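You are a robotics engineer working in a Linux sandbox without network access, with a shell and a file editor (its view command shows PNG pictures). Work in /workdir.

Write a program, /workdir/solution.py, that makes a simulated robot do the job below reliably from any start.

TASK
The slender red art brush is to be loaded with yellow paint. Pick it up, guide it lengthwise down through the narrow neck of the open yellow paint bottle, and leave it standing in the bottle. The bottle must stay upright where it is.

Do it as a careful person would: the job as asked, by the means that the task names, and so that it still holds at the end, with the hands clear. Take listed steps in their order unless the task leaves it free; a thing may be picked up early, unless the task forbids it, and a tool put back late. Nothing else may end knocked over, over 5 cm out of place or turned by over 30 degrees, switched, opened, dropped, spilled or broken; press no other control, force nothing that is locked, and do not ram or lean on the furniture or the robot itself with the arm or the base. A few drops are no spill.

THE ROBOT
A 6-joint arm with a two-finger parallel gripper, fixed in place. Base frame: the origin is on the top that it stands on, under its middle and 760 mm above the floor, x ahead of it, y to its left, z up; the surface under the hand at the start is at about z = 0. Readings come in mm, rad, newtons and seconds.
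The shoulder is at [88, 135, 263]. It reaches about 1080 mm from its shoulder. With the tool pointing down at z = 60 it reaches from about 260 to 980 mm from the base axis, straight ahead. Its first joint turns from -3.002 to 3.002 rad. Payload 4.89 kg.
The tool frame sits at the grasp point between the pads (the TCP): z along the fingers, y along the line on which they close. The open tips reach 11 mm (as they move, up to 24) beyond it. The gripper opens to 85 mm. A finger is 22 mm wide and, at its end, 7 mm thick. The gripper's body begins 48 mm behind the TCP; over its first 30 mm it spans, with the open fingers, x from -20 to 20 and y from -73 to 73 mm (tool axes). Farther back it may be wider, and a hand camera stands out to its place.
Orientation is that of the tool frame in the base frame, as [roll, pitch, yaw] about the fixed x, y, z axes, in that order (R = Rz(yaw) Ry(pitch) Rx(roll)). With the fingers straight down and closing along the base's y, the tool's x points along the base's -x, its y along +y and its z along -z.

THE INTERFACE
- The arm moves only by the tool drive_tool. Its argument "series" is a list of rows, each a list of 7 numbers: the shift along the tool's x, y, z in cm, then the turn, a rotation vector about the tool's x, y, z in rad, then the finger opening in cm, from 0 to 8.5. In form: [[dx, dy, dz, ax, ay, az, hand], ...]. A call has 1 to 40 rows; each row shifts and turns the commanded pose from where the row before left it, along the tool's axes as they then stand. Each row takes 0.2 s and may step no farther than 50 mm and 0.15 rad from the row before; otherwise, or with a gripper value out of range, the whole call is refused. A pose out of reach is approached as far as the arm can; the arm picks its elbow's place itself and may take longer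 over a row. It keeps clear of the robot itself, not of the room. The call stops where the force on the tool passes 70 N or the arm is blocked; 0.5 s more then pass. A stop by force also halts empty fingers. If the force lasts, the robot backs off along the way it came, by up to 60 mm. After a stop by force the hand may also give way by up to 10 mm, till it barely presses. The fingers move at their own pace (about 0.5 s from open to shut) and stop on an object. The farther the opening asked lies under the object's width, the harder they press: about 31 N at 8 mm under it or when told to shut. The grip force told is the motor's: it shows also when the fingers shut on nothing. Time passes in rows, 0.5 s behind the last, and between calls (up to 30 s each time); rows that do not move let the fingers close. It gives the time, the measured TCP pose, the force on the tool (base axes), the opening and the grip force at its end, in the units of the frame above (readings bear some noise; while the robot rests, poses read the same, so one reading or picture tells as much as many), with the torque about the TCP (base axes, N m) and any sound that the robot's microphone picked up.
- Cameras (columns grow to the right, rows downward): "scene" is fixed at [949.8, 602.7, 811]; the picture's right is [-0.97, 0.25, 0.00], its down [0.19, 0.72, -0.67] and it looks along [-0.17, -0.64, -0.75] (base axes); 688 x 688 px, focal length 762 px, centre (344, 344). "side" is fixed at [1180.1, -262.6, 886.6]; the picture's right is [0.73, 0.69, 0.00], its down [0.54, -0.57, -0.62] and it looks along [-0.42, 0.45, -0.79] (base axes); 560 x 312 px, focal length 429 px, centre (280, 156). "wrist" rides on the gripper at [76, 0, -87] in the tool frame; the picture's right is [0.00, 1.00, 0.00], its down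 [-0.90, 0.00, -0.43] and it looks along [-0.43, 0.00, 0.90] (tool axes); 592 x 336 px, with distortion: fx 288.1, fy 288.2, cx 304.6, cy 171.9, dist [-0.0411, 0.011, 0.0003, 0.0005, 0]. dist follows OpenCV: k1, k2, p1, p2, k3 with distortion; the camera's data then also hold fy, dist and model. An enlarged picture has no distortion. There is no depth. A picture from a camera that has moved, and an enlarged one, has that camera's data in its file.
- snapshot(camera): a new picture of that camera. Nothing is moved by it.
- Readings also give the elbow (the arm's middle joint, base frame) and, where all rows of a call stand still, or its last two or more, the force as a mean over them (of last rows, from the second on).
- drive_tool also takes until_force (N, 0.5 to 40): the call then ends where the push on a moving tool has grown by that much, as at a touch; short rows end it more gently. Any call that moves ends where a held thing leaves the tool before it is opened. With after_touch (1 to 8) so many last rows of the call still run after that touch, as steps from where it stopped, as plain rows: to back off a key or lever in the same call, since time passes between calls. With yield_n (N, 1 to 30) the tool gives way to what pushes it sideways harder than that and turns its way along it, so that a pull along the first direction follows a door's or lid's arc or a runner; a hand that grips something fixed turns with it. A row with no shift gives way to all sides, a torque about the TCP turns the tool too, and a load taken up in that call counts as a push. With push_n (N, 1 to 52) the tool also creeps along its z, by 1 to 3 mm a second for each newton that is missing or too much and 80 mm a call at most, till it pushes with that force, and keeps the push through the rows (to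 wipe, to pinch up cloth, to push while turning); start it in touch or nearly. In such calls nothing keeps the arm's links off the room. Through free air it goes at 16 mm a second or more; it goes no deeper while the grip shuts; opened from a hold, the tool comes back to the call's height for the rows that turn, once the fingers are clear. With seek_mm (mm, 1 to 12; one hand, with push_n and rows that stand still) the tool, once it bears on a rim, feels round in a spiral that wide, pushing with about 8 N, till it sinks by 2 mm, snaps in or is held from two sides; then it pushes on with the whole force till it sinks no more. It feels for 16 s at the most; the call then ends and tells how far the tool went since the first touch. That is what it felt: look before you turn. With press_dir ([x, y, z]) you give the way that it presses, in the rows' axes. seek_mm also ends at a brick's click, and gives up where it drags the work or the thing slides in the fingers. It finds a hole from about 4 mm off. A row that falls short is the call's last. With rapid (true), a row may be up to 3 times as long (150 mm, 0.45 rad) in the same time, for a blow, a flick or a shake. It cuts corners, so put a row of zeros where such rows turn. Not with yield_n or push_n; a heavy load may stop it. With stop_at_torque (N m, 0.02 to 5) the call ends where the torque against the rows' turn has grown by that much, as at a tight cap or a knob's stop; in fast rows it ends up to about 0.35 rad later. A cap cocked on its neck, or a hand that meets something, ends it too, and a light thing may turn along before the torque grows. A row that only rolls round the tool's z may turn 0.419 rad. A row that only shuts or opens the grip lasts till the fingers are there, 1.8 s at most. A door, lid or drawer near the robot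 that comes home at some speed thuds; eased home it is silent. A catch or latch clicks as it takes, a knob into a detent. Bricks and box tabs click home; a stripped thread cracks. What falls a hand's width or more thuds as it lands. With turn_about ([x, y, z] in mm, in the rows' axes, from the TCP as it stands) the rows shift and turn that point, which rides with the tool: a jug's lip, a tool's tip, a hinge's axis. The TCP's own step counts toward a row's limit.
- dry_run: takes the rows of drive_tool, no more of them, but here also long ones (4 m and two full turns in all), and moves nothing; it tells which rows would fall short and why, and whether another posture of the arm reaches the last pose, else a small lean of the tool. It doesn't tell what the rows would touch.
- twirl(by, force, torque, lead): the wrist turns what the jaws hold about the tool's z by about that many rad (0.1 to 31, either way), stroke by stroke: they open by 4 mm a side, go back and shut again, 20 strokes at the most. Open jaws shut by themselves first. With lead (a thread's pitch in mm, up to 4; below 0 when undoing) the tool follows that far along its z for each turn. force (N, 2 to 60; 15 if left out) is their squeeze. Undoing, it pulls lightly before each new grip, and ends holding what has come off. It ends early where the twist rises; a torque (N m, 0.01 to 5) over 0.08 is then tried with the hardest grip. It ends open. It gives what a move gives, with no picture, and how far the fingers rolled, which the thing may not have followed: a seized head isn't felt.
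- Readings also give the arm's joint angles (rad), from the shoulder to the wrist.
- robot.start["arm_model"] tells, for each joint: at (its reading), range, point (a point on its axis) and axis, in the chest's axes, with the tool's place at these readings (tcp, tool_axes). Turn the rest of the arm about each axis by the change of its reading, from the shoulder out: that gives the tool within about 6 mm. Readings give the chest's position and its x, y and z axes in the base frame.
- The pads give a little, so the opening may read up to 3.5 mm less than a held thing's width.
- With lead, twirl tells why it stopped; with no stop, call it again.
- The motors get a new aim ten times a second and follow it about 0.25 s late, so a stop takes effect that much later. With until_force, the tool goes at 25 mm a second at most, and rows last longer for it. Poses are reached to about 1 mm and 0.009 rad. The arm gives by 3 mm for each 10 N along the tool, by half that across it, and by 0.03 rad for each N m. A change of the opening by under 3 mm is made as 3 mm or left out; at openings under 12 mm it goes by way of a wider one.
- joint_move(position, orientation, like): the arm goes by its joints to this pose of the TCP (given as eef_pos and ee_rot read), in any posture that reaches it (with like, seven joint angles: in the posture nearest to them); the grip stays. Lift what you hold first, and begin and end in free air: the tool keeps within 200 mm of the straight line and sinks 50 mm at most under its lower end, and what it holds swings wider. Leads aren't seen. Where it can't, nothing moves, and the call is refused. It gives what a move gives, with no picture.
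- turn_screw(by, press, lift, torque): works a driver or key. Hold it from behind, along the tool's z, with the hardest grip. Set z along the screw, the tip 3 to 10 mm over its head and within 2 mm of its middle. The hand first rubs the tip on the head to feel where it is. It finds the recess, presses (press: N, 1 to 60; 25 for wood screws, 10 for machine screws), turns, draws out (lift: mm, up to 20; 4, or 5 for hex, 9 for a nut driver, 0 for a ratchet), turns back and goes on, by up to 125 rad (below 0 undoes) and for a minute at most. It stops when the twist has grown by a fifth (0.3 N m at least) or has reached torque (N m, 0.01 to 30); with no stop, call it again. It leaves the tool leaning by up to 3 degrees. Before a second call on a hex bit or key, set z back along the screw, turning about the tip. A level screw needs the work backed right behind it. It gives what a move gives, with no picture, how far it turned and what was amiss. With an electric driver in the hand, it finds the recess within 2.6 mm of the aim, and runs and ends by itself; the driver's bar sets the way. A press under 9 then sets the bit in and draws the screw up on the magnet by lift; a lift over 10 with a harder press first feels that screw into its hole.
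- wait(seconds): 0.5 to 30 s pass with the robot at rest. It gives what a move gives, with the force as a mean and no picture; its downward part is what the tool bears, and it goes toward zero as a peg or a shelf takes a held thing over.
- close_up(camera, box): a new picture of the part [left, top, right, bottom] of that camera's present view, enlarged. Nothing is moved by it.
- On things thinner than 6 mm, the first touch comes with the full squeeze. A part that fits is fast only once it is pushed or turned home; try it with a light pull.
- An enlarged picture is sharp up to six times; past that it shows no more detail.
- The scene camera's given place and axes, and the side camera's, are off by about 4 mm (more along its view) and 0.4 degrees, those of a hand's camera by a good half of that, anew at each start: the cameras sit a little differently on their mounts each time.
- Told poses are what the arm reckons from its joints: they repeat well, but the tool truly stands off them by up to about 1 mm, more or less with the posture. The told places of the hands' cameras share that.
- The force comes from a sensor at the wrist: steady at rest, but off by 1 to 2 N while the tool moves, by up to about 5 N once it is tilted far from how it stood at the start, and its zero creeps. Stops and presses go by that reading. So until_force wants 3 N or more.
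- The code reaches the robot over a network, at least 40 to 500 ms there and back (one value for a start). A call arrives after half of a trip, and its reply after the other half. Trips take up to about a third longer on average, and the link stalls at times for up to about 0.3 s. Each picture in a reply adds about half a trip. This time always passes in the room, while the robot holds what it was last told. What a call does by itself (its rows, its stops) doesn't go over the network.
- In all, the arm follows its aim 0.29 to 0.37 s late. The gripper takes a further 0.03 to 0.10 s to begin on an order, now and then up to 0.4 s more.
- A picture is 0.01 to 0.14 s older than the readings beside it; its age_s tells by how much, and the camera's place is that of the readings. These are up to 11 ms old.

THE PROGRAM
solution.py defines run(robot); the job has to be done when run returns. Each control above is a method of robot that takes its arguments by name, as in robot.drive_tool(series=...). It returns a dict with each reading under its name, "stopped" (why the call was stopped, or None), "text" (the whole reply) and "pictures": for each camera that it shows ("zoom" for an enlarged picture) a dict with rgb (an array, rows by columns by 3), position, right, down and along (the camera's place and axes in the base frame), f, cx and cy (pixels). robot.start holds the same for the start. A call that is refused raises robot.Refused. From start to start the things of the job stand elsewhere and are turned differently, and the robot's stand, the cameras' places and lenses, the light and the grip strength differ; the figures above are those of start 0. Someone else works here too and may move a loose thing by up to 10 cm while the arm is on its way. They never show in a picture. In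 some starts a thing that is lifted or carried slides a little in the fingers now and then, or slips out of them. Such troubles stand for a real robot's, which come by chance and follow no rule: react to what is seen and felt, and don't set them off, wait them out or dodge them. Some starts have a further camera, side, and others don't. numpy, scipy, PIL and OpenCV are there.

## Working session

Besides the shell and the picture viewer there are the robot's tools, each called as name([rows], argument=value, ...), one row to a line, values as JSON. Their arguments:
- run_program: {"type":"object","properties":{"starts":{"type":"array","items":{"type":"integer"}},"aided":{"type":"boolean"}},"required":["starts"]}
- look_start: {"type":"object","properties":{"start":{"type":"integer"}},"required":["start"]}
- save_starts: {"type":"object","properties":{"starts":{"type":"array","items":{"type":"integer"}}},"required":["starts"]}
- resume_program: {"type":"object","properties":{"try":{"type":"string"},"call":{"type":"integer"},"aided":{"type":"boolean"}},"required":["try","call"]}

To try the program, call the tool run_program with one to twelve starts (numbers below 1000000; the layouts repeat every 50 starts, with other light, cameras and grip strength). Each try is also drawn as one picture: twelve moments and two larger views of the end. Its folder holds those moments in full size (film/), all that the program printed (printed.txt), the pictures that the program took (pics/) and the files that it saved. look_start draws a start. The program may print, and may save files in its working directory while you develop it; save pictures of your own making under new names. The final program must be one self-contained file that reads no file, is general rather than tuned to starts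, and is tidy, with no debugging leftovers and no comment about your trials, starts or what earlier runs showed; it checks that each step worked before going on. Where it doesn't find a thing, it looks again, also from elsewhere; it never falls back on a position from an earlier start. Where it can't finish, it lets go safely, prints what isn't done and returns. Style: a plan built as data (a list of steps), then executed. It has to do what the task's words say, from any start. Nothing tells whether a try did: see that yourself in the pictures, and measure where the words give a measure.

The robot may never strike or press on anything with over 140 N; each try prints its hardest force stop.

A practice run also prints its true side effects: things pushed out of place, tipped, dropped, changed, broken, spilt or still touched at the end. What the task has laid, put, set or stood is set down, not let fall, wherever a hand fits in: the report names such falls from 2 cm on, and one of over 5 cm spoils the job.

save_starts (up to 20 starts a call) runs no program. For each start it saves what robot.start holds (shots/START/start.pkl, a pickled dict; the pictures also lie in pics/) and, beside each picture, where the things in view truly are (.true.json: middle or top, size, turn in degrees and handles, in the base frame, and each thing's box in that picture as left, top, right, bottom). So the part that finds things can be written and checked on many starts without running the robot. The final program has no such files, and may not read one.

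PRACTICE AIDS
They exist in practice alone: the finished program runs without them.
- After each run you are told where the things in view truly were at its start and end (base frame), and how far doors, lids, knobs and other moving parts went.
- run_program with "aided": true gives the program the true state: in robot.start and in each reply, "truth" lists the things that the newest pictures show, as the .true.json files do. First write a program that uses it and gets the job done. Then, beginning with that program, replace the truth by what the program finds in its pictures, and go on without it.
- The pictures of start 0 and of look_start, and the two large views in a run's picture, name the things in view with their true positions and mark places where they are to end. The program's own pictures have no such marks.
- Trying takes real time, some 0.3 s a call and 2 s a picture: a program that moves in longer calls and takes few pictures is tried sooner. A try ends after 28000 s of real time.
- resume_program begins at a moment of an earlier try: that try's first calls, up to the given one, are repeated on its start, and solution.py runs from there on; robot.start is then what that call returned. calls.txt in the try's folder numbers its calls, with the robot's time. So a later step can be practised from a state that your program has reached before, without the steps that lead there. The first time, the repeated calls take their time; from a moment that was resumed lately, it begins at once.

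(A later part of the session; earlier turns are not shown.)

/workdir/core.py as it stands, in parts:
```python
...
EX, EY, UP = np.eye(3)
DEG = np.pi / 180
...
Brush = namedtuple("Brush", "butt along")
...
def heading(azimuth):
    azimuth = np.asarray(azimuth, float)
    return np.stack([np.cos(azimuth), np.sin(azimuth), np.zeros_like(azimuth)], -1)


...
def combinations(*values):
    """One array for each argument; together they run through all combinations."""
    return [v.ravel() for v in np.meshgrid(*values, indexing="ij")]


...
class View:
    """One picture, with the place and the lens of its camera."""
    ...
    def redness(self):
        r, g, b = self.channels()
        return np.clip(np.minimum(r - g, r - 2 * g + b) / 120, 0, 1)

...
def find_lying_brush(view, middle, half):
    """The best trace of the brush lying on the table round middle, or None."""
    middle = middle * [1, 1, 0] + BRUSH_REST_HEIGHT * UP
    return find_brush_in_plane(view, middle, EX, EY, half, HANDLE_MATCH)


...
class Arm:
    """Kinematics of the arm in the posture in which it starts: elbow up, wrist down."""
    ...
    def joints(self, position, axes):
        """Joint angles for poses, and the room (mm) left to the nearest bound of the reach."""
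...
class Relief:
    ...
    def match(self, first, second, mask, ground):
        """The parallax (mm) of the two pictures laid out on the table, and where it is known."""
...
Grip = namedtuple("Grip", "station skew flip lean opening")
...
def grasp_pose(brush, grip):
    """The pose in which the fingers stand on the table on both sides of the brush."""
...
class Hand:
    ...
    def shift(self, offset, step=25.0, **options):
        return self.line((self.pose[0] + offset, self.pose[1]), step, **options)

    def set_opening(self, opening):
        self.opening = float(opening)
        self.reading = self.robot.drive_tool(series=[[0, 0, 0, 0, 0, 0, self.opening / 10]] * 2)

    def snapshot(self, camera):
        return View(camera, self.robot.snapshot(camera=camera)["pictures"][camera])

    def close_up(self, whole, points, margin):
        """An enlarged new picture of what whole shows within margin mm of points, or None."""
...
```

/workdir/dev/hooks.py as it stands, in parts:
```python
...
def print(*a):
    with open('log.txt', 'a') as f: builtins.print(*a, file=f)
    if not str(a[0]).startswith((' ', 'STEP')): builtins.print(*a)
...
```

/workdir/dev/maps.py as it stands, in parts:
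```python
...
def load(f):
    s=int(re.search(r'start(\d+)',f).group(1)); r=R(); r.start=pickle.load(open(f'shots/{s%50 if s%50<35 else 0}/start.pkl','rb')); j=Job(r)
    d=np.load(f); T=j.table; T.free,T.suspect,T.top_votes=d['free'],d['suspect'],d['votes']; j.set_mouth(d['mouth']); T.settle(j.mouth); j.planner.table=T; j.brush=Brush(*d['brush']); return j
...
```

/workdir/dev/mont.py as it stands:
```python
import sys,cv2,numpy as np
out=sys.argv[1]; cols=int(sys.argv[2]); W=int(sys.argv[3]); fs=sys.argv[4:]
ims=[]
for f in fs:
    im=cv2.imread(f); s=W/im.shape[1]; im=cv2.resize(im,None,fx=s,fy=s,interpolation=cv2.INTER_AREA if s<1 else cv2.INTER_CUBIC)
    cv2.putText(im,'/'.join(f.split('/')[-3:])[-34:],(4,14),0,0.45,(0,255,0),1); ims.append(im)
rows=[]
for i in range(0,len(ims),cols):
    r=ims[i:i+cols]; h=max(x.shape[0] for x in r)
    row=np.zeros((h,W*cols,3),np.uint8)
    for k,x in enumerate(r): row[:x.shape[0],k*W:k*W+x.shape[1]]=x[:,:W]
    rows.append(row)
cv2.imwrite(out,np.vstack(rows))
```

View /workdir/runs/011_start4/film.png

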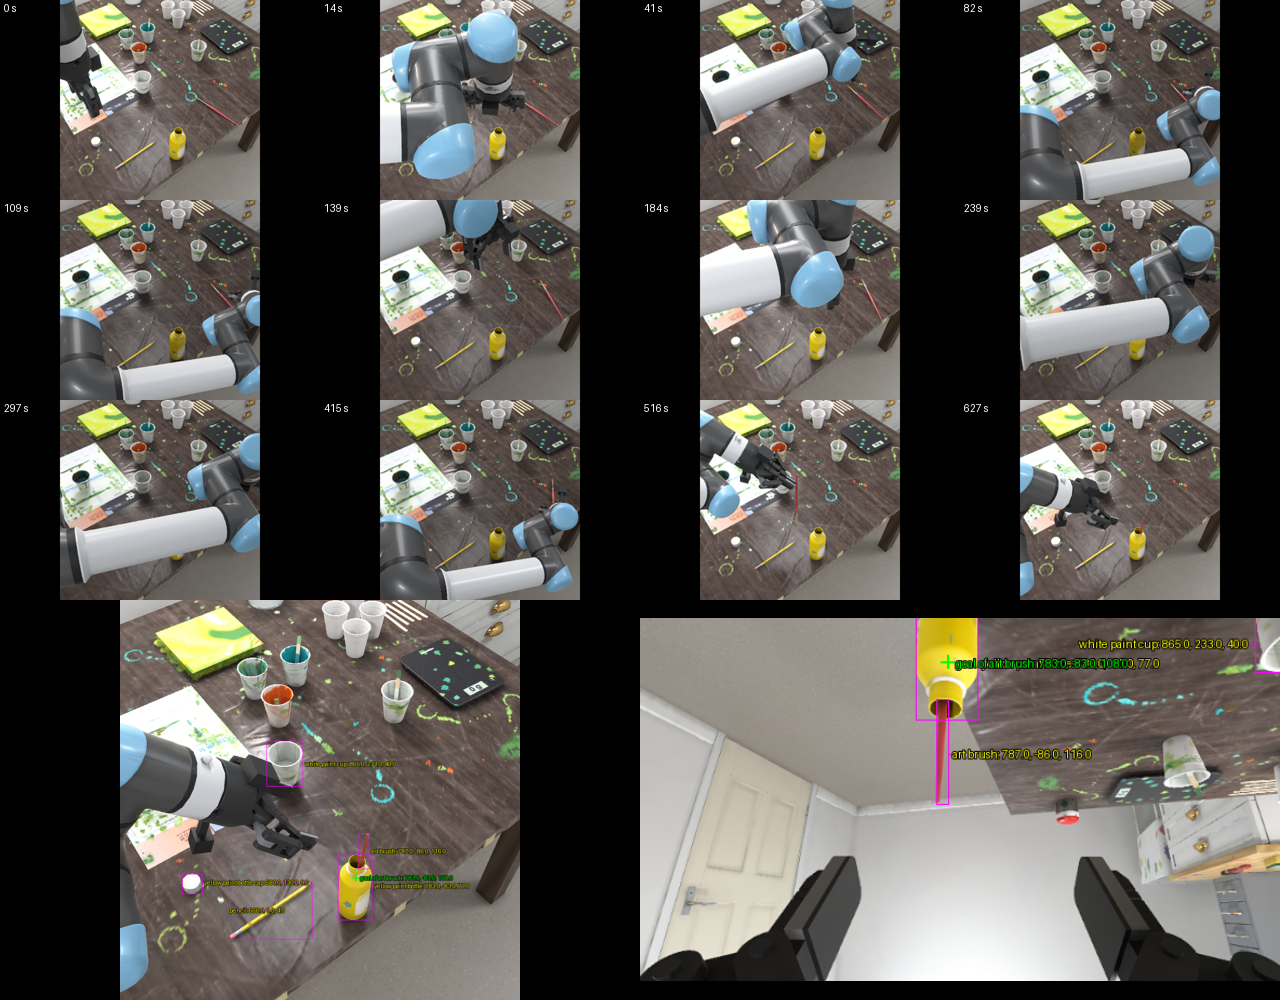

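```bash
cd /workdir && python3 - <<'E'
import glob,re
rows=[]
for f in sorted(glob.glob('runs/*/log.txt')):
    L=open(f).read().split('\n')
    for i,l in enumerate(L):
        m=re.match(r'  GRIP st (\d+) skew (-?\d+) flip (\d+) lean (-?\d+) open (\d+)',l)
        if m and abs(int(m[2]))>=14:
            out='?'
            for k in L[i+1:i+25]:
                if 'no longer' in k or 'been moved' in k: out='moved';break
                w=re.search(r'\] w ([\d.]+) F',k)
                if w and float(w[1])<12: out='w=%s'%w[1];break
            rows.append((abs(int(m[2])),int(m[4]),int(m[1]),out,f.split('/')[1]))
for r in sorted(rows): print(r)
E
cat runs/011_start4/calls.txt | sed -n 48,56p | cut -c1-200
```

```text
(14, -8, 83, 'w=7.2', '010_start2')
(14, 30, 48, 'moved', '009_start17')
(14, 30, 48, 'w=5.2', '006_start7')
(14, 30, 48, 'w=5.2', '009_start7')
(14, 30, 48, 'w=5.3', '006_start0')
(14, 32, 125, 'moved', '008_start8')
(14, 32, 139, 'moved', '011_start4')
(14, 35, 48, 'w=5.1', '011_start4')
(14, 40, 48, 'moved', '009_start7')
(14, 40, 48, 'w=5.2', '006_start18')
(14, 45, 48, 'w=5.1', '006_start11')
(21, 24, 134, 'w=9.6', '006_start4')
(21, 40, 167, 'w=7.5', '009_start32')
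(21, 48, 195, 'w=6.0', '008_start22')
(28, 40, 55, 'w=5.5', '009_start7')
(28, 40, 111, 'w=8.0', '011_start18')
(28, 40, 111, 'w=8.1', '008_start8')
(28, 40, 120, 'moved', '006_start18')
(35, 48, 13, 'w=0.0', '011_start4')
(42, 48, 41, 'w=0.0', '011_start4')
(49, 48, 69, 'w=0.0', '011_start4')
(56, 40, 97, 'w=0.0', '011_start4')
48 70.9 s snapshot
49 73.5 s drive_tool
50 73.6 s snapshot
51 75.9 s drive_tool
52 76.8 s drive_tool
53 78.3 s drive_tool
54 80.4 s drive_tool
55 82.5 s drive_tool
56 84.3 s drive_tool
```

```bash
cd /workdir && cat > dev/t9.py <<'E'
import sys; sys.path.insert(0,'/workdir')
import pickle, numpy as np
from core import *
st=pickle.load(open('shots/4/start.pkl','rb')); arm=Arm(st)
def reach(rel, skews, leans, rolls):
    best=(0,)
    for flip in (0,np.pi):
      sk,le,ro=combinations(np.array(skews)*DEG,np.array(leans)*DEG,np.array(rolls)*DEG)
      for r in np.arange(900,1140,5.):
        along=heading(rel*DEG)
        b=Brush(np.array([r,0,4.7]),along)
        p,ax=grasp_pose(b,Grip(0.0,sk,flip,le,24.))
        R=Rotation.from_rotvec(ro[:,None]*along).as_matrix()
        p=b.butt+np.einsum('kij,kj->ki',R,p-b.butt); ax=R@ax
        room=np.minimum(arm.joints(p,ax)[1],arm.joints(p+40*UP,ax)[1])
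        i=np.argmax(room)
        if room[i]>3 and r>best[0]: best=(r,round(flip/DEG),round(sk[i]/DEG),round(le[i]/DEG),round(ro[i]/DEG))
    return best
for rel in (90,80,70,60,45,30,0):
    print(rel,'sk28',reach(rel,range(-28,29,7),range(-24,57,8),[0]),'sk28 roll12',reach(rel,range(-28,29,7),range(-24,57,8),[-12,0,12]),'sk28 roll20',reach(rel,range(-28,29,7),range(-24,57,8),[-20,0,20]),'sk63',reach(rel,range(-63,64,7),range(-24,57,8),[0]), 'roll only 25',reach(rel,[0],[-8,0,8],[-25,25]))
E
python3 dev/t9.py; python3 - <<'E'
import json,glob,numpy as np
out=[]
for s in range(35):
    for f in glob.glob(f'/workdir/shots/{s}/pics/*.true.json'):
        t=[x for x in json.load(open(f))['things'] if x['name']=='art brush']
        if t:
            t=t[0]; c=t['centre']; rel=(t['yaw']-np.degrees(np.arctan2(c[1],c[0]))+90)%180-90
            out.append((round(np.hypot(*c[:2])),round(rel),s)); break
print(sorted(out,reverse=True))
E
```

```text
90 sk28 (np.float64(1050.0), 0, -28, 56, 0) sk28 roll12 (np.float64(1075.0), 0, -28, 40, -12) sk28 roll20 (np.float64(1090.0), 0, -28, 32, -20) sk63 (np.float64(1115.0), 0, -63, 56, 0) roll only 25 (np.float64(1080.0), 0, 0, 8, -25)
80 sk28 (np.float64(1075.0), 0, -28, 56, 0) sk28 roll12 (np.float64(1090.0), 0, -28, 40, -12) sk28 roll20 (np.float64(1105.0), 0, -28, 32, -20) sk63 (np.float64(1125.0), 0, -63, 56, 0) roll only 25 (np.float64(1085.0), 0, 0, 8, -25)
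70 sk28 (np.float64(1095.0), 0, -28, 56, 0) sk28 roll12 (np.float64(1105.0), 0, -28, 48, -12) sk28 roll20 (np.float64(1115.0), 0, -28, 40, -20) sk63 (np.float64(1130.0), 0, -63, 56, 0) roll only 25 (np.float64(1085.0), 0, 0, 8, -25)
60 sk28 (np.float64(1110.0), 0, -28, 56, 0) sk28 roll12 (np.float64(1120.0), 0, -28, 48, -12) sk28 roll20 (np.float64(1125.0), 0, -28, 40, -20) sk63 (np.float64(1130.0), 0, -56, 56, 0) roll only 25 (np.float64(1080.0), 0, 0, 8, -25)
45 sk28 (np.float64(1125.0), 0, -28, 56, 0) sk28 roll12 (np.float64(1130.0), 0, -28, 48, -12) sk28 roll20 (np.float64(1130.0), 0, -28, 48, -20) sk63 (np.float64(1130.0), 0, -42, 56, 0) roll only 25 (np.float64(1070.0), 0, 0, 8, -25)
30 sk28 (np.float64(1130.0), 0, -21, 56, 0) sk28 roll12 (np.float64(1130.0), 0, -21, 56, -12) sk28 roll20 (np.float64(1130.0), 0, -14, 48, -20) sk63 (np.float64(1130.0), 0, -21, 56, 0) roll only 25 (np.float64(1055.0), 0, 0, 8, -25)
0 sk28 (np.float64(1130.0), 0, 7, 56, 0) sk28 roll12 (np.float64(1130.0), 0, -7, 56, 12) sk28 roll20 (np.float64(1130.0), 0, -14, 56, 20) sk63 (np.float64(1130.0), 0, 7, 56, 0) roll only 25 (np.float64(1010.0), 0, 0, 8, 25)
[(1070, -15, 27), (1065, 76, 22), (1058, 76, 18), (1052, -11, 24), (1031, 46, 2), (1031, 37, 15), (1030, -77, 4), (1023, 31, 32), (1017, -81, 7), (999, 87, 8), (987, -9, 26), (979, 18, 5), (947, -53, 10), (946, 52, 12), (927, 23, 30), (922, -44, 23), (917, -24, 28), (916, 32, 14), (911, -15, 19), (895, -84, 6), (886, 5, 13), (867, -27, 25), (862, -51, 34), (843, -51, 0), (831, -71, 31), (825, -73, 21), (817, 82, 17), (796, 55, 29), (788, -86, 3), (738, -89, 20), (724, -76, 33), (709, -42, 1), (683, 15, 16), (630, 21, 11), (613, 33, 9)]
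```

```bash
cd /workdir && cat > dev/exp_head.py <<'E'

class H(Hand):
    def __init__(s, robot):
        s.robot = robot; s.reading = robot.start; s.opening = robot.start['grip_width']
def tr(h, tag):
    r = h.robot.snapshot(camera='wrist'); t = [x for x in r['truth'] if x['name'] == 'art brush']
    print(tag, h.reading['eef_pos'], 'w', h.width, 'F', h.reading['ft_force'], t and (t[0]['centre'], t[0]['yaw'], t[0]['tilt'], t[0]['foot_top_z']))
E
cat core.py dev/exp_head.py > solution.py; cat >> solution.py <<'E'
def run(robot):
    h = H(robot); tr(h, 'start')
    h.shift(1.5 * UP)
    for w in (30, 24, 20, 16, 12, 8, 0):
        h.set_opening(w); tr(h, w)
        r = robot.close_up(camera='wrist', box=[230, 210, 380, 330])
E
```

```text
(no output)
```

resume_program(try="011_start4", call=52, aided=true)

```text
start 4: the program ran to its end; ended at 93 s after 23 calls; force stops 0; side effects: art brush is still touched; picture: runs/012_start4/film.png
truly, at the start (base frame, mm): art brush middle [1029.0, -44.0, 5.0], turned 101.0 degrees; yellow paint bottle middle [783.0, -83.0, 77.0], turned 73.0 degrees; pencil middle [666.0, 0.0, 4.0], turned 0.0 degrees; yellow paint bottle cap middle [580.0, 130.0, 9.0], turned 0.0 degrees
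truly, at the end (base frame, mm): art brush middle [1098.0, -32.0, 3.0], turned 76.0 degrees; yellow paint bottle middle [783.0, -83.0, 77.0], turned 73.0 degrees; nearly empty white cup middle [1175.0, 235.0, 40.0], turned 0.0 degrees; white-tipped stir stick middle [1184.0, 244.0, 54.0], turned 45.0 degrees; white paint cup middle [865.0, 233.0, 40.0], turned 0.0 degrees; pencil middle [666.0, 0.0, 4.0], turned 0.0 degrees; kitchen scale tare button middle [1439.0, 170.0, 19.0], slid to -0.0 (shut 0.0, open 2.0)
truly, parts that move: kitchen scale tare button slides from 0 (shut) to 2 (open) mm: -0 at the start, -0 to -0 on the way, -0 at the end
start [1077.2, -82.1, 22.4] w 48.0 F [0.2, 0.6, 4.2] ([1090.0, -31.0, 4.0], 90.0, 90, [-3.0, 11.0])
30 [1077.0, -82.3, 24.6] w 30.1 F [-0.3, 0.6, 4.4] ([1090.0, -31.0, 4.0], 90.0, 90, [-3.0, 11.0])
24 [1077.0, -82.3, 24.6] w 24.0 F [-0.3, 0.6, 4.5] ([1089.0, -31.0, 4.0], 89.0, 90, [-3.0, 11.0])
20 [1077.0, -82.3, 24.6] w 19.8 F [-0.4, 0.6, 4.4] ([1088.0, -31.0, 4.0], 88.0, 90, [-3.0, 11.0])
16 [1077.0, -82.3, 24.7] w 16.0 F [-0.3, 0.4, 4.5] ([1088.0, -31.0, 4.0], 88.0, 90, [-3.0, 11.0])
12 [1077.0, -82.5, 25.2] w 12.5 F [0.2, 0.8, 5.8] ([1093.0, -31.0, 4.0], 82.0, 90, [-3.0, 11.0])
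8 [1077.1, -82.7, 25.7] w 10.2 F [0.1, 0.8, 7.6] ([1094.0, -31.0, 4.0], 81.0, 91, [-4.0, 12.0])
0 [1077.7, -83.2, 29.6] w 0.0 F [-0.1, 0.8, 13.3] ([1098.0, -32.0, 3.0], 76.0, 144, [-8.0, 15.0])
```

```bash
cd /workdir && ls runs/012_start4/pics | head -40 && python3 dev/mont.py pics/a.png 4 400 $(ls runs/012_start4/pics/*zoom*.png | head -7) $(ls runs/012_start4/pics/*wrist*.png | head -1)
```

```text
065_wrist.json
065_wrist.png
068_wrist.json
068_wrist.png
069_zoom.json
069_zoom.png
071_wrist.json
071_wrist.png
072_zoom.json
072_zoom.png
075_wrist.json
075_wrist.png
076_zoom.json
076_zoom.png
078_wrist.json
078_wrist.png
079_zoom.json
079_zoom.png
081_wrist.json
081_wrist.png
082_zoom.json
082_zoom.png
084_wrist.json
084_wrist.png
085_zoom.json
085_zoom.png
088_wrist.json
088_wrist.png
089_zoom.json
089_zoom.png
```

View /workdir/pics/a.png

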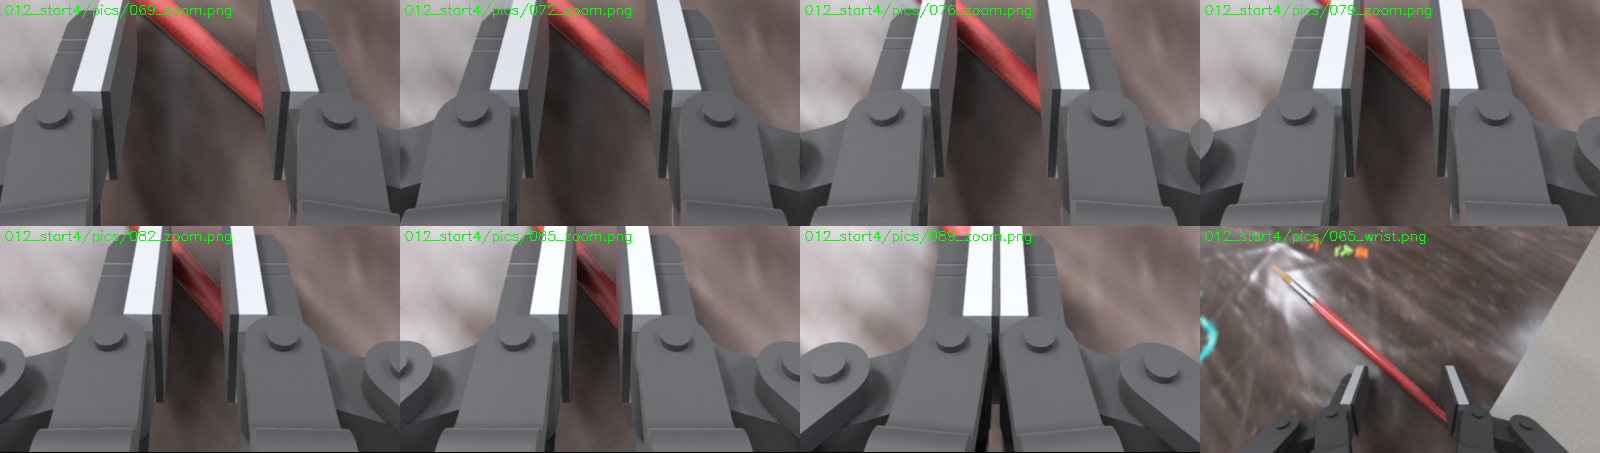

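```bash
cd /workdir && cat core.py dev/exp_head.py > solution.py; cat >> solution.py <<'E'
def run(robot):
    h = H(robot); tr(h, 'start')
    h.shift(1.5 * UP)
    h.set_opening(12); tr(h, 'w12')
    for k in range(4):
        h.shift(-20 * EX, 4.0); tr(h, 'drag')
    h.set_opening(40); tr(h, 'open')
    h.shift(60*UP)
E
```

```text
(no output)
```

resume_program(try="011_start4", call=52, aided=true)

```text
start 4: the program ran to its end; ended at 90 s after 15 calls; force stops 0; side effects: none; picture: runs/013_start4/film.png
truly, at the start (base frame, mm): art brush middle [1029.0, -44.0, 5.0], turned 101.0 degrees; yellow paint bottle middle [783.0, -83.0, 77.0], turned 73.0 degrees; pencil middle [666.0, 0.0, 4.0], turned 0.0 degrees; yellow paint bottle cap middle [580.0, 130.0, 9.0], turned 0.0 degrees
truly, at the end (base frame, mm): art brush middle [1029.0, -28.0, 4.0], turned 67.0 degrees; yellow paint bottle middle [783.0, -83.0, 77.0], turned 73.0 degrees; white paint cup middle [865.0, 233.0, 40.0], turned 0.0 degrees; pencil middle [666.0, 0.0, 4.0], turned 0.0 degrees; nearly empty white cup middle [1175.0, 235.0, 40.0], turned 0.0 degrees; white-tipped stir stick middle [1184.0, 244.0, 54.0], turned 45.0 degrees
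truly, parts that move: kitchen scale tare button slides from 0 (shut) to 2 (open) mm: -0 at the start, -0 to -0 on the way, -0 at the end
start [1077.2, -82.1, 22.4] w 48.0 F [0.2, 0.6, 4.2] ([1090.0, -31.0, 4.0], 90.0, 90, [-3.0, 11.0])
w12 [1077.0, -82.3, 25.8] w 12.5 F [-0.2, 0.6, 6.5] ([1089.0, -29.0, 4.0], 87.0, 110, [-6.0, 13.0])
drag [1057.9, -82.8, 26.3] w 12.2 F [2.0, 0.4, 6.9] ([1073.0, -29.0, 4.0], 83.0, 109, [-6.0, 13.0])
drag [1038.1, -82.6, 25.9] w 12.2 F [1.3, 0.9, 7.0] ([1057.0, -29.0, 4.0], 80.0, 111, [-6.0, 13.0])
drag [1018.0, -82.1, 25.4] w 12.5 F [2.6, -0.1, 8.3] ([1041.0, -29.0, 4.0], 75.0, 112, [-6.0, 14.0])
drag [998.2, -82.2, 24.6] w 12.2 F [0.8, 0.6, 4.7] ([1029.0, -28.0, 4.0], 67.0, 126, [-7.0, 14.0])
open [998.3, -82.0, 24.6] w 40.0 F [0.2, 1.0, 4.1] ([1029.0, -28.0, 4.0], 67.0, 126, [-7.0, 14.0])
```

```bash
cd /workdir && grep -A60 'STAGE' runs/011_start28/log.txt | cut -c1-190 | grep -v "drive.*w 85" | head -50; for s in 18 30; do echo == $s; grep -A200 'STAGE' runs/011_start$s/log.txt | cut -c1-170 | grep -v "drive.*w 8[45]" | head -44; done
```

```text
STAGE cup [872.1 236.2   0. ]
  #90 drive t=140 17 [850.9, 230.5, 326.1] w 5.2 F [1.2, -1.5, 0.6]  
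  #91 drive t=145 14 [851.6, 230.3, 194.9] w 5.2 F [1.2, -1.3, 0.5]  
  #92 drive t=147 2 [851.6, 230.3, 194.9] w 30.0 F [1.2, -1.4, 0.7]  
  #93 drive t=148 3 [814.1, 219.3, 225.7] w 30.0 F [1.6, -1.3, 0.0]  
aim at the mouth: staged
STEP find the brush
  TRI #97 near [872.6 236.1 179.7] (array([771.8, 231.2, 200. ]), array([ 51.1,   0.5, -86. ])) centre err [ 2.3 -0.2  2.3] true yaw 2.0 z [2.0, 200.0] tilt 121
  TRI #101 near [797.4 231.5 157. ] (array([777.4, 231.3, 186.3]), array([ 49.2,   2.2, -87. ])) centre err [  5.8   1.7 -12.6] true yaw 2.0 z [2.0, 200.0] tilt 121
  FOUND [777.4 231.3 186.3] 2.6 centre err [  5.8   1.7 -12.6] true yaw 2.0 z [2.0, 200.0]
STEP survey the table
STEP lay the brush flat
  PLUCK st 40 lean 40 open 44 roll -40 [109.9  18.6]
  #111 drive t=175 8 [852.5, 179.9, 190.4] w 44.4 F [1.1, 0.4, -1.4]  
  #112 drive t=178 15 [803.2, 224.1, 162.1] w 44.4 F [1.3, -0.5, -1.8]  
  #113 drive t=180 2 [803.2, 224.1, 162.3] w 6.0 F [1.7, -0.2, -1.0]  
  #114 drive t=186 18 [739.4, 220.2, 282.6] w 6.0 F [1.6, 0.0, -2.0]  
  #115 drive t=196 40 [696.0, 243.1, 269.0] w 6.0 F [2.0, -0.7, -0.8]  
  #116 drive t=198 8 [693.1, 243.3, 70.3] w 6.0 F [1.7, -0.4, -0.5]  
  #117 drive t=200 4 [693.8, 244.2, 31.2] w 6.0 F [1.6, -0.4, -0.8]  
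  #118 drive t=202 9 [693.6, 244.3, 26.4] w 6.0 F [1.4, -0.5, 0.2] stopped in row 8: the force on the tool changed by as much a 
  #119 drive t=203 1 [693.6, 244.3, 26.4] w 6.0 F [1.1, -0.5, 0.2]  
  #120 drive t=204 2 [693.6, 244.3, 26.4] w 24.0 F [1.1, -0.3, -0.5]  
  #121 drive t=206 5 [694.1, 244.3, 97.1] w 24.0 F [1.2, -0.1, -0.9]  
  TRI #125 near [750.  300.    4.7] (array([657.3, 208.8,   2.6]), array([71.9, 69.5,  0.5])) centre err [-0.8 -3.  -0.8] true yaw 45.0 z [-7.0, 14.0] tilt 126
  TRI #130 near [741.2 291.2   4.7] (array([657.4, 209.7,   4.7]), array([71.8, 69.5,  3.3])) centre err [-0.8 -2.1  4.4] true yaw 45.0 z [-7.0, 14.0] tilt 126
  TRI #138 near [700.9 246.9   4.7] None  tilt 126
  TRI #143 near [741.2 291.2   4.7] (array([659.2, 212.5,  -2.8]), array([71.8, 69.6,  3.2])) centre err [ 0.9  0.8 -3.2] true yaw 45.0 z [-7.0, 14.0] tilt 126
  TRI #151 near [741.2 287.8   4.7] (array([657.8, 209.4,   4.4]), array([72. , 69.4,  1.8])) centre err [-0.2 -2.5  2.4] true yaw 45.0 z [-7.0, 14.0] tilt 126
  TRI #156 near [741.2 291.2   4.7] (array([656. , 212.4,   8.6]), array([72.1, 69.2,  1.9])) centre err [-1.9  0.3  6.7] true yaw 45.0 z [-7.0, 14.0] tilt 126
  TRI #164 near [740.4 287.6   4.7] (array([657.6, 211.8,  -3.5]), array([72. , 69.4,  3.2])) centre err [-0.5 -0.1 -3.9] true yaw 45.0 z [-7.0, 14.0] tilt 126
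== 18
STAGE cup [879.1 245.7   0. ]
  #58 drive t=89 19 [866.3, 229.7, 324.2] w 5.2 F [0.0, -0.1, 0.8]  
  #59 drive t=95 14 [866.3, 229.6, 193.0] w 5.2 F [-0.2, -1.3, 1.4]  
  #60 drive t=97 2 [866.3, 229.5, 192.9] w 30.0 F [-0.3, -1.0, 1.1]  
  #61 drive t=98 3 [841.8, 198.6, 223.5] w 30.0 F [0.2, 0.0, 0.7]  
aim at the mouth: staged
STEP find the brush
  TRI #65 near [879.3 246.2 179.7] (array([830.5, 317.6, 195.7]), array([ 20. , -45.1, -87. ])) centre err [ 2.9  0.9 -4.2] true yaw -64.0 z [2.0, 203.0] tilt 88
  TRI #69 near [840.5 295.  152.2] (array([830.2, 316.2, 190.6]), array([ 19.6, -44.5, -87.4])) centre err [ 2.3  0.2 -9.7] true yaw -64.0 z [2.0, 203.0] tilt 88
  FOUND [830.2 316.2 190.6] -66.2 centre err [ 2.3  0.2 -9.7] true yaw -64.0 z [2.0, 203.0]
STEP survey the table
STEP lay the brush flat
  PLUCK st 40 lean 40 open 44 roll -10 [107.1  18.6]
  #79 drive t=122 10 [853.1, 229.8, 202.6] w 44.8 F [-0.6, 0.4, 1.3]  
  #80 drive t=126 15 [839.3, 289.4, 169.1] w 44.8 F [-0.9, -0.1, 0.4]  
  #81 drive t=127 2 [839.2, 289.6, 168.8] w 6.0 F [-0.2, -0.3, 1.1]  
  #82 drive t=133 18 [813.8, 347.7, 289.4] w 6.0 F [-0.8, -0.2, 0.0]  
  #83 drive t=142 38 [754.8, 297.2, 71.0] w 6.0 F [-0.4, -0.1, 1.1]  
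  #84 drive t=144 4 [754.1, 298.4, 30.6] w 6.0 F [-0.2, 0.0, 1.0]  
  #85 drive t=146 9 [754.4, 298.3, 27.5] w 6.0 F [-0.5, -0.5, 2.2] stopped in row 6: the force on the tool changed by as much a 
  #86 drive t=147 1 [754.4, 298.3, 27.5] w 6.0 F [-0.6, -0.4, 1.9]  
  #87 drive t=148 2 [754.4, 298.3, 27.5] w 24.0 F [-0.4, -0.3, 1.4]  
  #88 drive t=150 5 [753.6, 299.1, 98.1] w 24.0 F [-0.1, -0.3, 0.3]  
  TRI #92 near [775.  375.    4.7] (array([743.6, 256.9,   0.5]), array([24.3, 97. ,  2.1])) centre err [-0.1  1.  -2.2] true yaw 77.0 z [-2.0, 12.0] tilt 54
STEP lay the brush ready
STEP pick up the brush
  GRIP st 48 skew 0 flip 0 lean 40 open 24 room,gap [96.8 25.7]
  #93 drive t=157 4 [754.4, 296.0, 136.5] w 24.4 F [-0.2, -0.2, 1.3]  
  LOOK #95 [743.8 257.7   4.7] 76.0 centre err [ 0.1  1.8 -0.3] true yaw 77.0 z [-2.0, 12.0]
  #96 drive t=159 5 [753.2, 297.7, 70.3] w 24.4 F [-0.8, -0.2, 1.2]  
  LOOK #97 [743.5 257.7   4.7] 75.9 centre err [-0.2  1.9 -0.3] true yaw 77.0 z [-2.0, 12.0]
  #98 drive t=162 9 [753.5, 297.9, 30.3] w 24.4 F [-0.2, -0.5, 1.2]  
  LOOK #99 [743.8 257.7   4.7] 76.0 centre err [ 0.1  1.8 -0.3] true yaw 77.0 z [-2.0, 12.0]
  #100 drive t=164 8 [753.0, 297.2, 27.4] w 24.4 F [-0.5, -0.1, 2.5] stopped in row 6: the force on the tool changed by as much a 
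  #101 drive t=165 1 [753.0, 297.2, 27.5] w 24.4 F [-0.5, -0.4, 2.0]  
  #102 drive t=166 2 [753.1, 297.1, 27.7] w 5.2 F [-0.1, -0.3, 2.0]  
  #103 drive t=168 4 [752.9, 297.1, 72.6] w 5.2 F [-0.4, -0.4, -0.1]  
STEP bring it to the bottle
  #104 drive t=173 22 [614.3, 36.0, 312.9] w 5.2 F [0.6, -0.4, -0.4]  
  FIT mouth ['wrist', 'scene'] lines ['scene', 'wrist'] ferrule ['scene', 'wrist'] misfit 0.6
  AIM #109 off 98.1 tip [632.   26.4 128.8] pitch -1.1 yaw -3.0 slide 0.3 mouth [717.4  77.1 153. ] centre err [-1.8  0.5  0.1] true yaw -95.0 z [128.0, 353.0] mouth err 
  side -180.0 1
STEP aim at the mouth
  #110 drive t=177 8 [696.5, 77.1, 360.0] w 5.2 F [0.3, -0.5, 0.2]  
== 30
STAGE across [882.1 236.3   0. ]
  #59 drive t=93 37 [796.5, 258.4, 166.4] w 5.2 F [0.5, 0.0, 0.3]  
  #60 drive t=96 6 [795.8, 259.3, 109.0] w 5.2 F [1.6, -0.4, 0.4]  
  #61 drive t=97 2 [795.8, 259.3, 108.9] w 30.0 F [1.6, -0.6, 0.5]  
  #62 drive t=98 3 [764.9, 267.9, 147.2] w 30.0 F [1.5, 0.2, -0.4]  
aim at the mouth: staged
STEP find the brush
  TRI #66 near [865.4 241.    7. ] (array([756.1, 268.3,  78.6]), array([ 96.8, -24.9,   2.2])) centre err [ 0.  -1.7 -4. ] true yaw -14.0 z [80.0, 91.0] tilt 2
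  TRI #70 near [852.9 243.5  80.7] (array([764. , 266.2,  79.2]), array([ 96.9, -24.6,  -0.4])) centre err [ 8.  -3.4 -6.2] true yaw -14.0 z [80.0, 91.0] tilt 2
  FOUND [764.  266.2  79.2] -14.2 centre err [ 8.  -3.4 -6.2] true yaw -14.0 z [80.0, 91.0]
STEP survey the table
STEP lay the brush flat
  PLUCK st 40 lean 40 open 44 roll 0 [117.7  18.6]
  #80 drive t=123 22 [795.3, 257.5, 162.6] w 44.4 F [1.9, -0.7, 0.4]  
  #81 drive t=127 14 [796.3, 259.1, 93.4] w 44.4 F [1.7, 0.1, 0.8]  
  #82 drive t=128 2 [796.2, 259.1, 93.3] w 6.0 F [1.9, -0.3, 0.8]  
  #83 drive t=131 8 [796.2, 258.7, 151.2] w 5.6 F [1.4, 0.5, -0.9]  
  #84 drive t=141 40 [759.7, 229.5, 252.8] w 5.6 F [0.4, 0.3, -0.2]  
  #85 drive t=144 14 [753.8, 224.0, 70.3] w 5.6 F [-1.1, -0.7, 0.0]  
  #86 drive t=146 4 [754.8, 223.1, 30.8] w 5.6 F [-0.4, -0.4, 0.9]  
  #87 drive t=148 9 [754.7, 223.0, 26.2] w 5.6 F [-0.4, 0.4, 1.2] stopped in row 9: the force on the tool changed by as much a 
  #88 drive t=149 1 [754.8, 223.0, 26.2] w 5.6 F [-0.6, 0.0, 0.5]  
  #89 drive t=150 2 [754.8, 223.0, 26.3] w 24.0 F [-0.2, 0.0, 0.2]  
  #90 drive t=152 5 [755.5, 222.6, 96.2] w 24.0 F [-0.7, -0.4, -0.7]  
  TRI #94 near [775.  300.    4.7] (array([746.3, 181.6,  -2. ]), array([26.2, 96.5,  1.7])) centre err [ 0.7 -2.8 -5. ] true yaw 75.0 z [-2.0, 12.0] tilt 18
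STEP lay the brush ready
STEP pick up the brush
  GRIP st 48 skew 0 flip 0 lean 40 open 24 room,gap [94.7 25.7]
  #95 drive t=159 4 [757.8, 221.0, 135.5] w 24.4 F [-0.6, 0.3, 0.3]  
  LOOK #97 [746.3 182.4   4.7] 74.7 centre err [ 1.  -2.1 -0.3] true yaw 75.0 z [-2.0, 12.0]
  #98 drive t=161 5 [756.2, 222.3, 70.8] w 24.4 F [-0.7, -0.9, -0.3]  
  LOOK #99 [745.9 181.5   4.7] 74.7 centre err [ 0.6 -3.  -0.3] true yaw 75.0 z [-2.0, 12.0]
  #100 drive t=164 9 [756.8, 220.7, 30.4] w 24.4 F [-1.0, 0.3, 0.0]  
  LOOK #101 [745.9 181.5   4.7] 74.8 centre err [ 0.5 -3.  -0.3] true yaw 75.0 z [-2.0, 12.0]
  #102 drive t=166 8 [756.9, 220.7, 25.7] w 24.4 F [-0.5, 0.7, 1.2] stopped in row 8: the force on the tool changed by as much a 
  #103 drive t=167 1 [756.9, 220.7, 25.8] w 24.4 F [-0.3, 0.2, 0.7]  
  #104 drive t=169 2 [757.0, 220.5, 26.2] w 5.6 F [0.2, -0.7, 3.2]  
  #105 drive t=171 4 [757.2, 221.4, 70.8] w 5.6 F [-1.4, -0.1, -0.4]  
STEP bring it to the bottle
  #106 drive t=175 18 [724.7, 92.9, 312.7] w 5.6 F [2.2, -0.1, -0.5]  
  FIT mouth ['wrist', 'scene'] lines ['scene', 'wrist'] ferrule ['scene', 'wrist'] misfit 0.9
  AIM #111 off 91.0 tip [743.1  73.4 127.3] pitch 2.5 yaw -0.5 slide 1.5 mouth [773.5 -11.3 152.7] centre err [ 3.1 -3.7 -0.3] true yaw -45.0 z [127.0, 353.0] mouth err [
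  side 135.0 -1
STEP aim at the mouth
```

View /workdir/runs/011_start30/film.png

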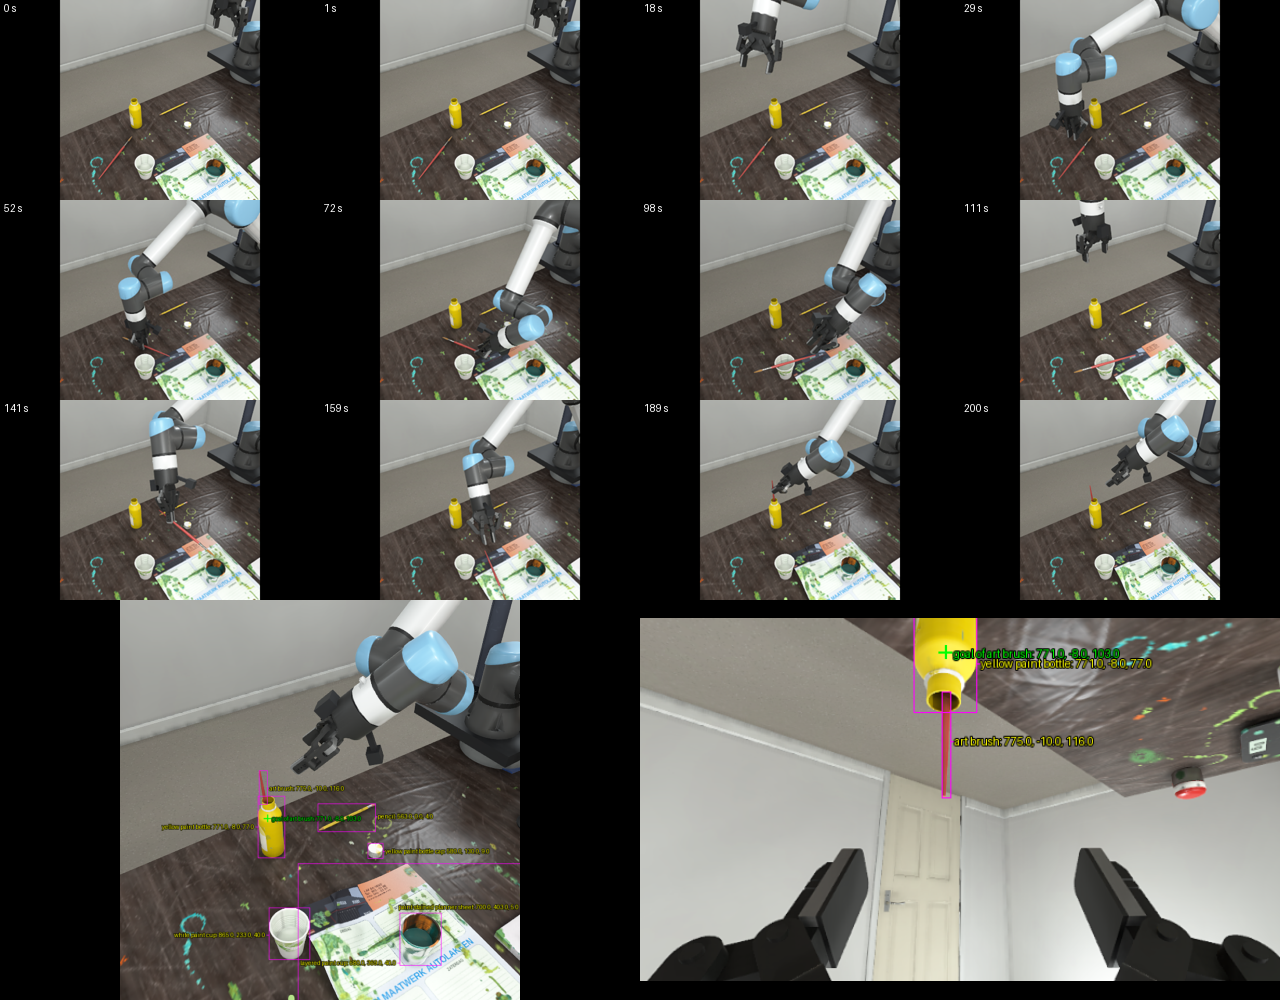

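```bash
cd /workdir && cat > dev/t10.py <<'E'
import sys; sys.path.insert(0,'/workdir')
import pickle, numpy as np, glob
from PIL import Image
from core import *
ims=[]
for n in (100,101,125,130,143,151):
    f=glob.glob('runs/011_start28/v%03d_*'%n)
    if not f: continue
    kw,p,T,pose=pickle.load(open(f[0],'rb')); v=View(kw['camera'],p)
    t=find_lying_brush(v,np.array([740,290,0.]),240.)
    print(n,kw,t and (t.brush.butt.round(),round(t.match,2),t.seen,t.ferrule))
    ims.append(np.hstack([p['rgb'],np.dstack([v.redness()*255]*3).astype(np.uint8)]))
Image.fromarray(np.vstack(ims[:4])).save('pics/a.png')
E
python3 dev/t10.py
```

```text
101 {'camera': 'wrist'} (array([775., 426.,   5.]), np.float64(0.79), (np.float64(1.0), np.float64(167.0)), array([858.0257793 , 275.80755883,   4.7       ]))
125 {'camera': 'wrist'} (array([658., 209.,   5.]), np.float64(0.95), (np.float64(35.0), np.float64(166.0)), array([777.87568377, 325.1945061 ,   4.7       ]))
130 {'camera': 'wrist'} (array([658., 210.,   5.]), np.float64(0.94), (np.float64(36.0), np.float64(166.0)), array([778.3305443 , 325.71328158,   4.7       ]))
143 {'camera': 'wrist'} (array([657., 213.,   5.]), np.float64(0.95), (np.float64(32.0), np.float64(166.0)), array([778.03951414, 328.32400879,   4.7       ]))
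151 {'camera': 'wrist'} (array([658., 210.,   5.]), np.float64(0.95), (np.float64(34.0), np.float64(166.0)), array([778.37758099, 325.42443998,   4.7       ]))
```

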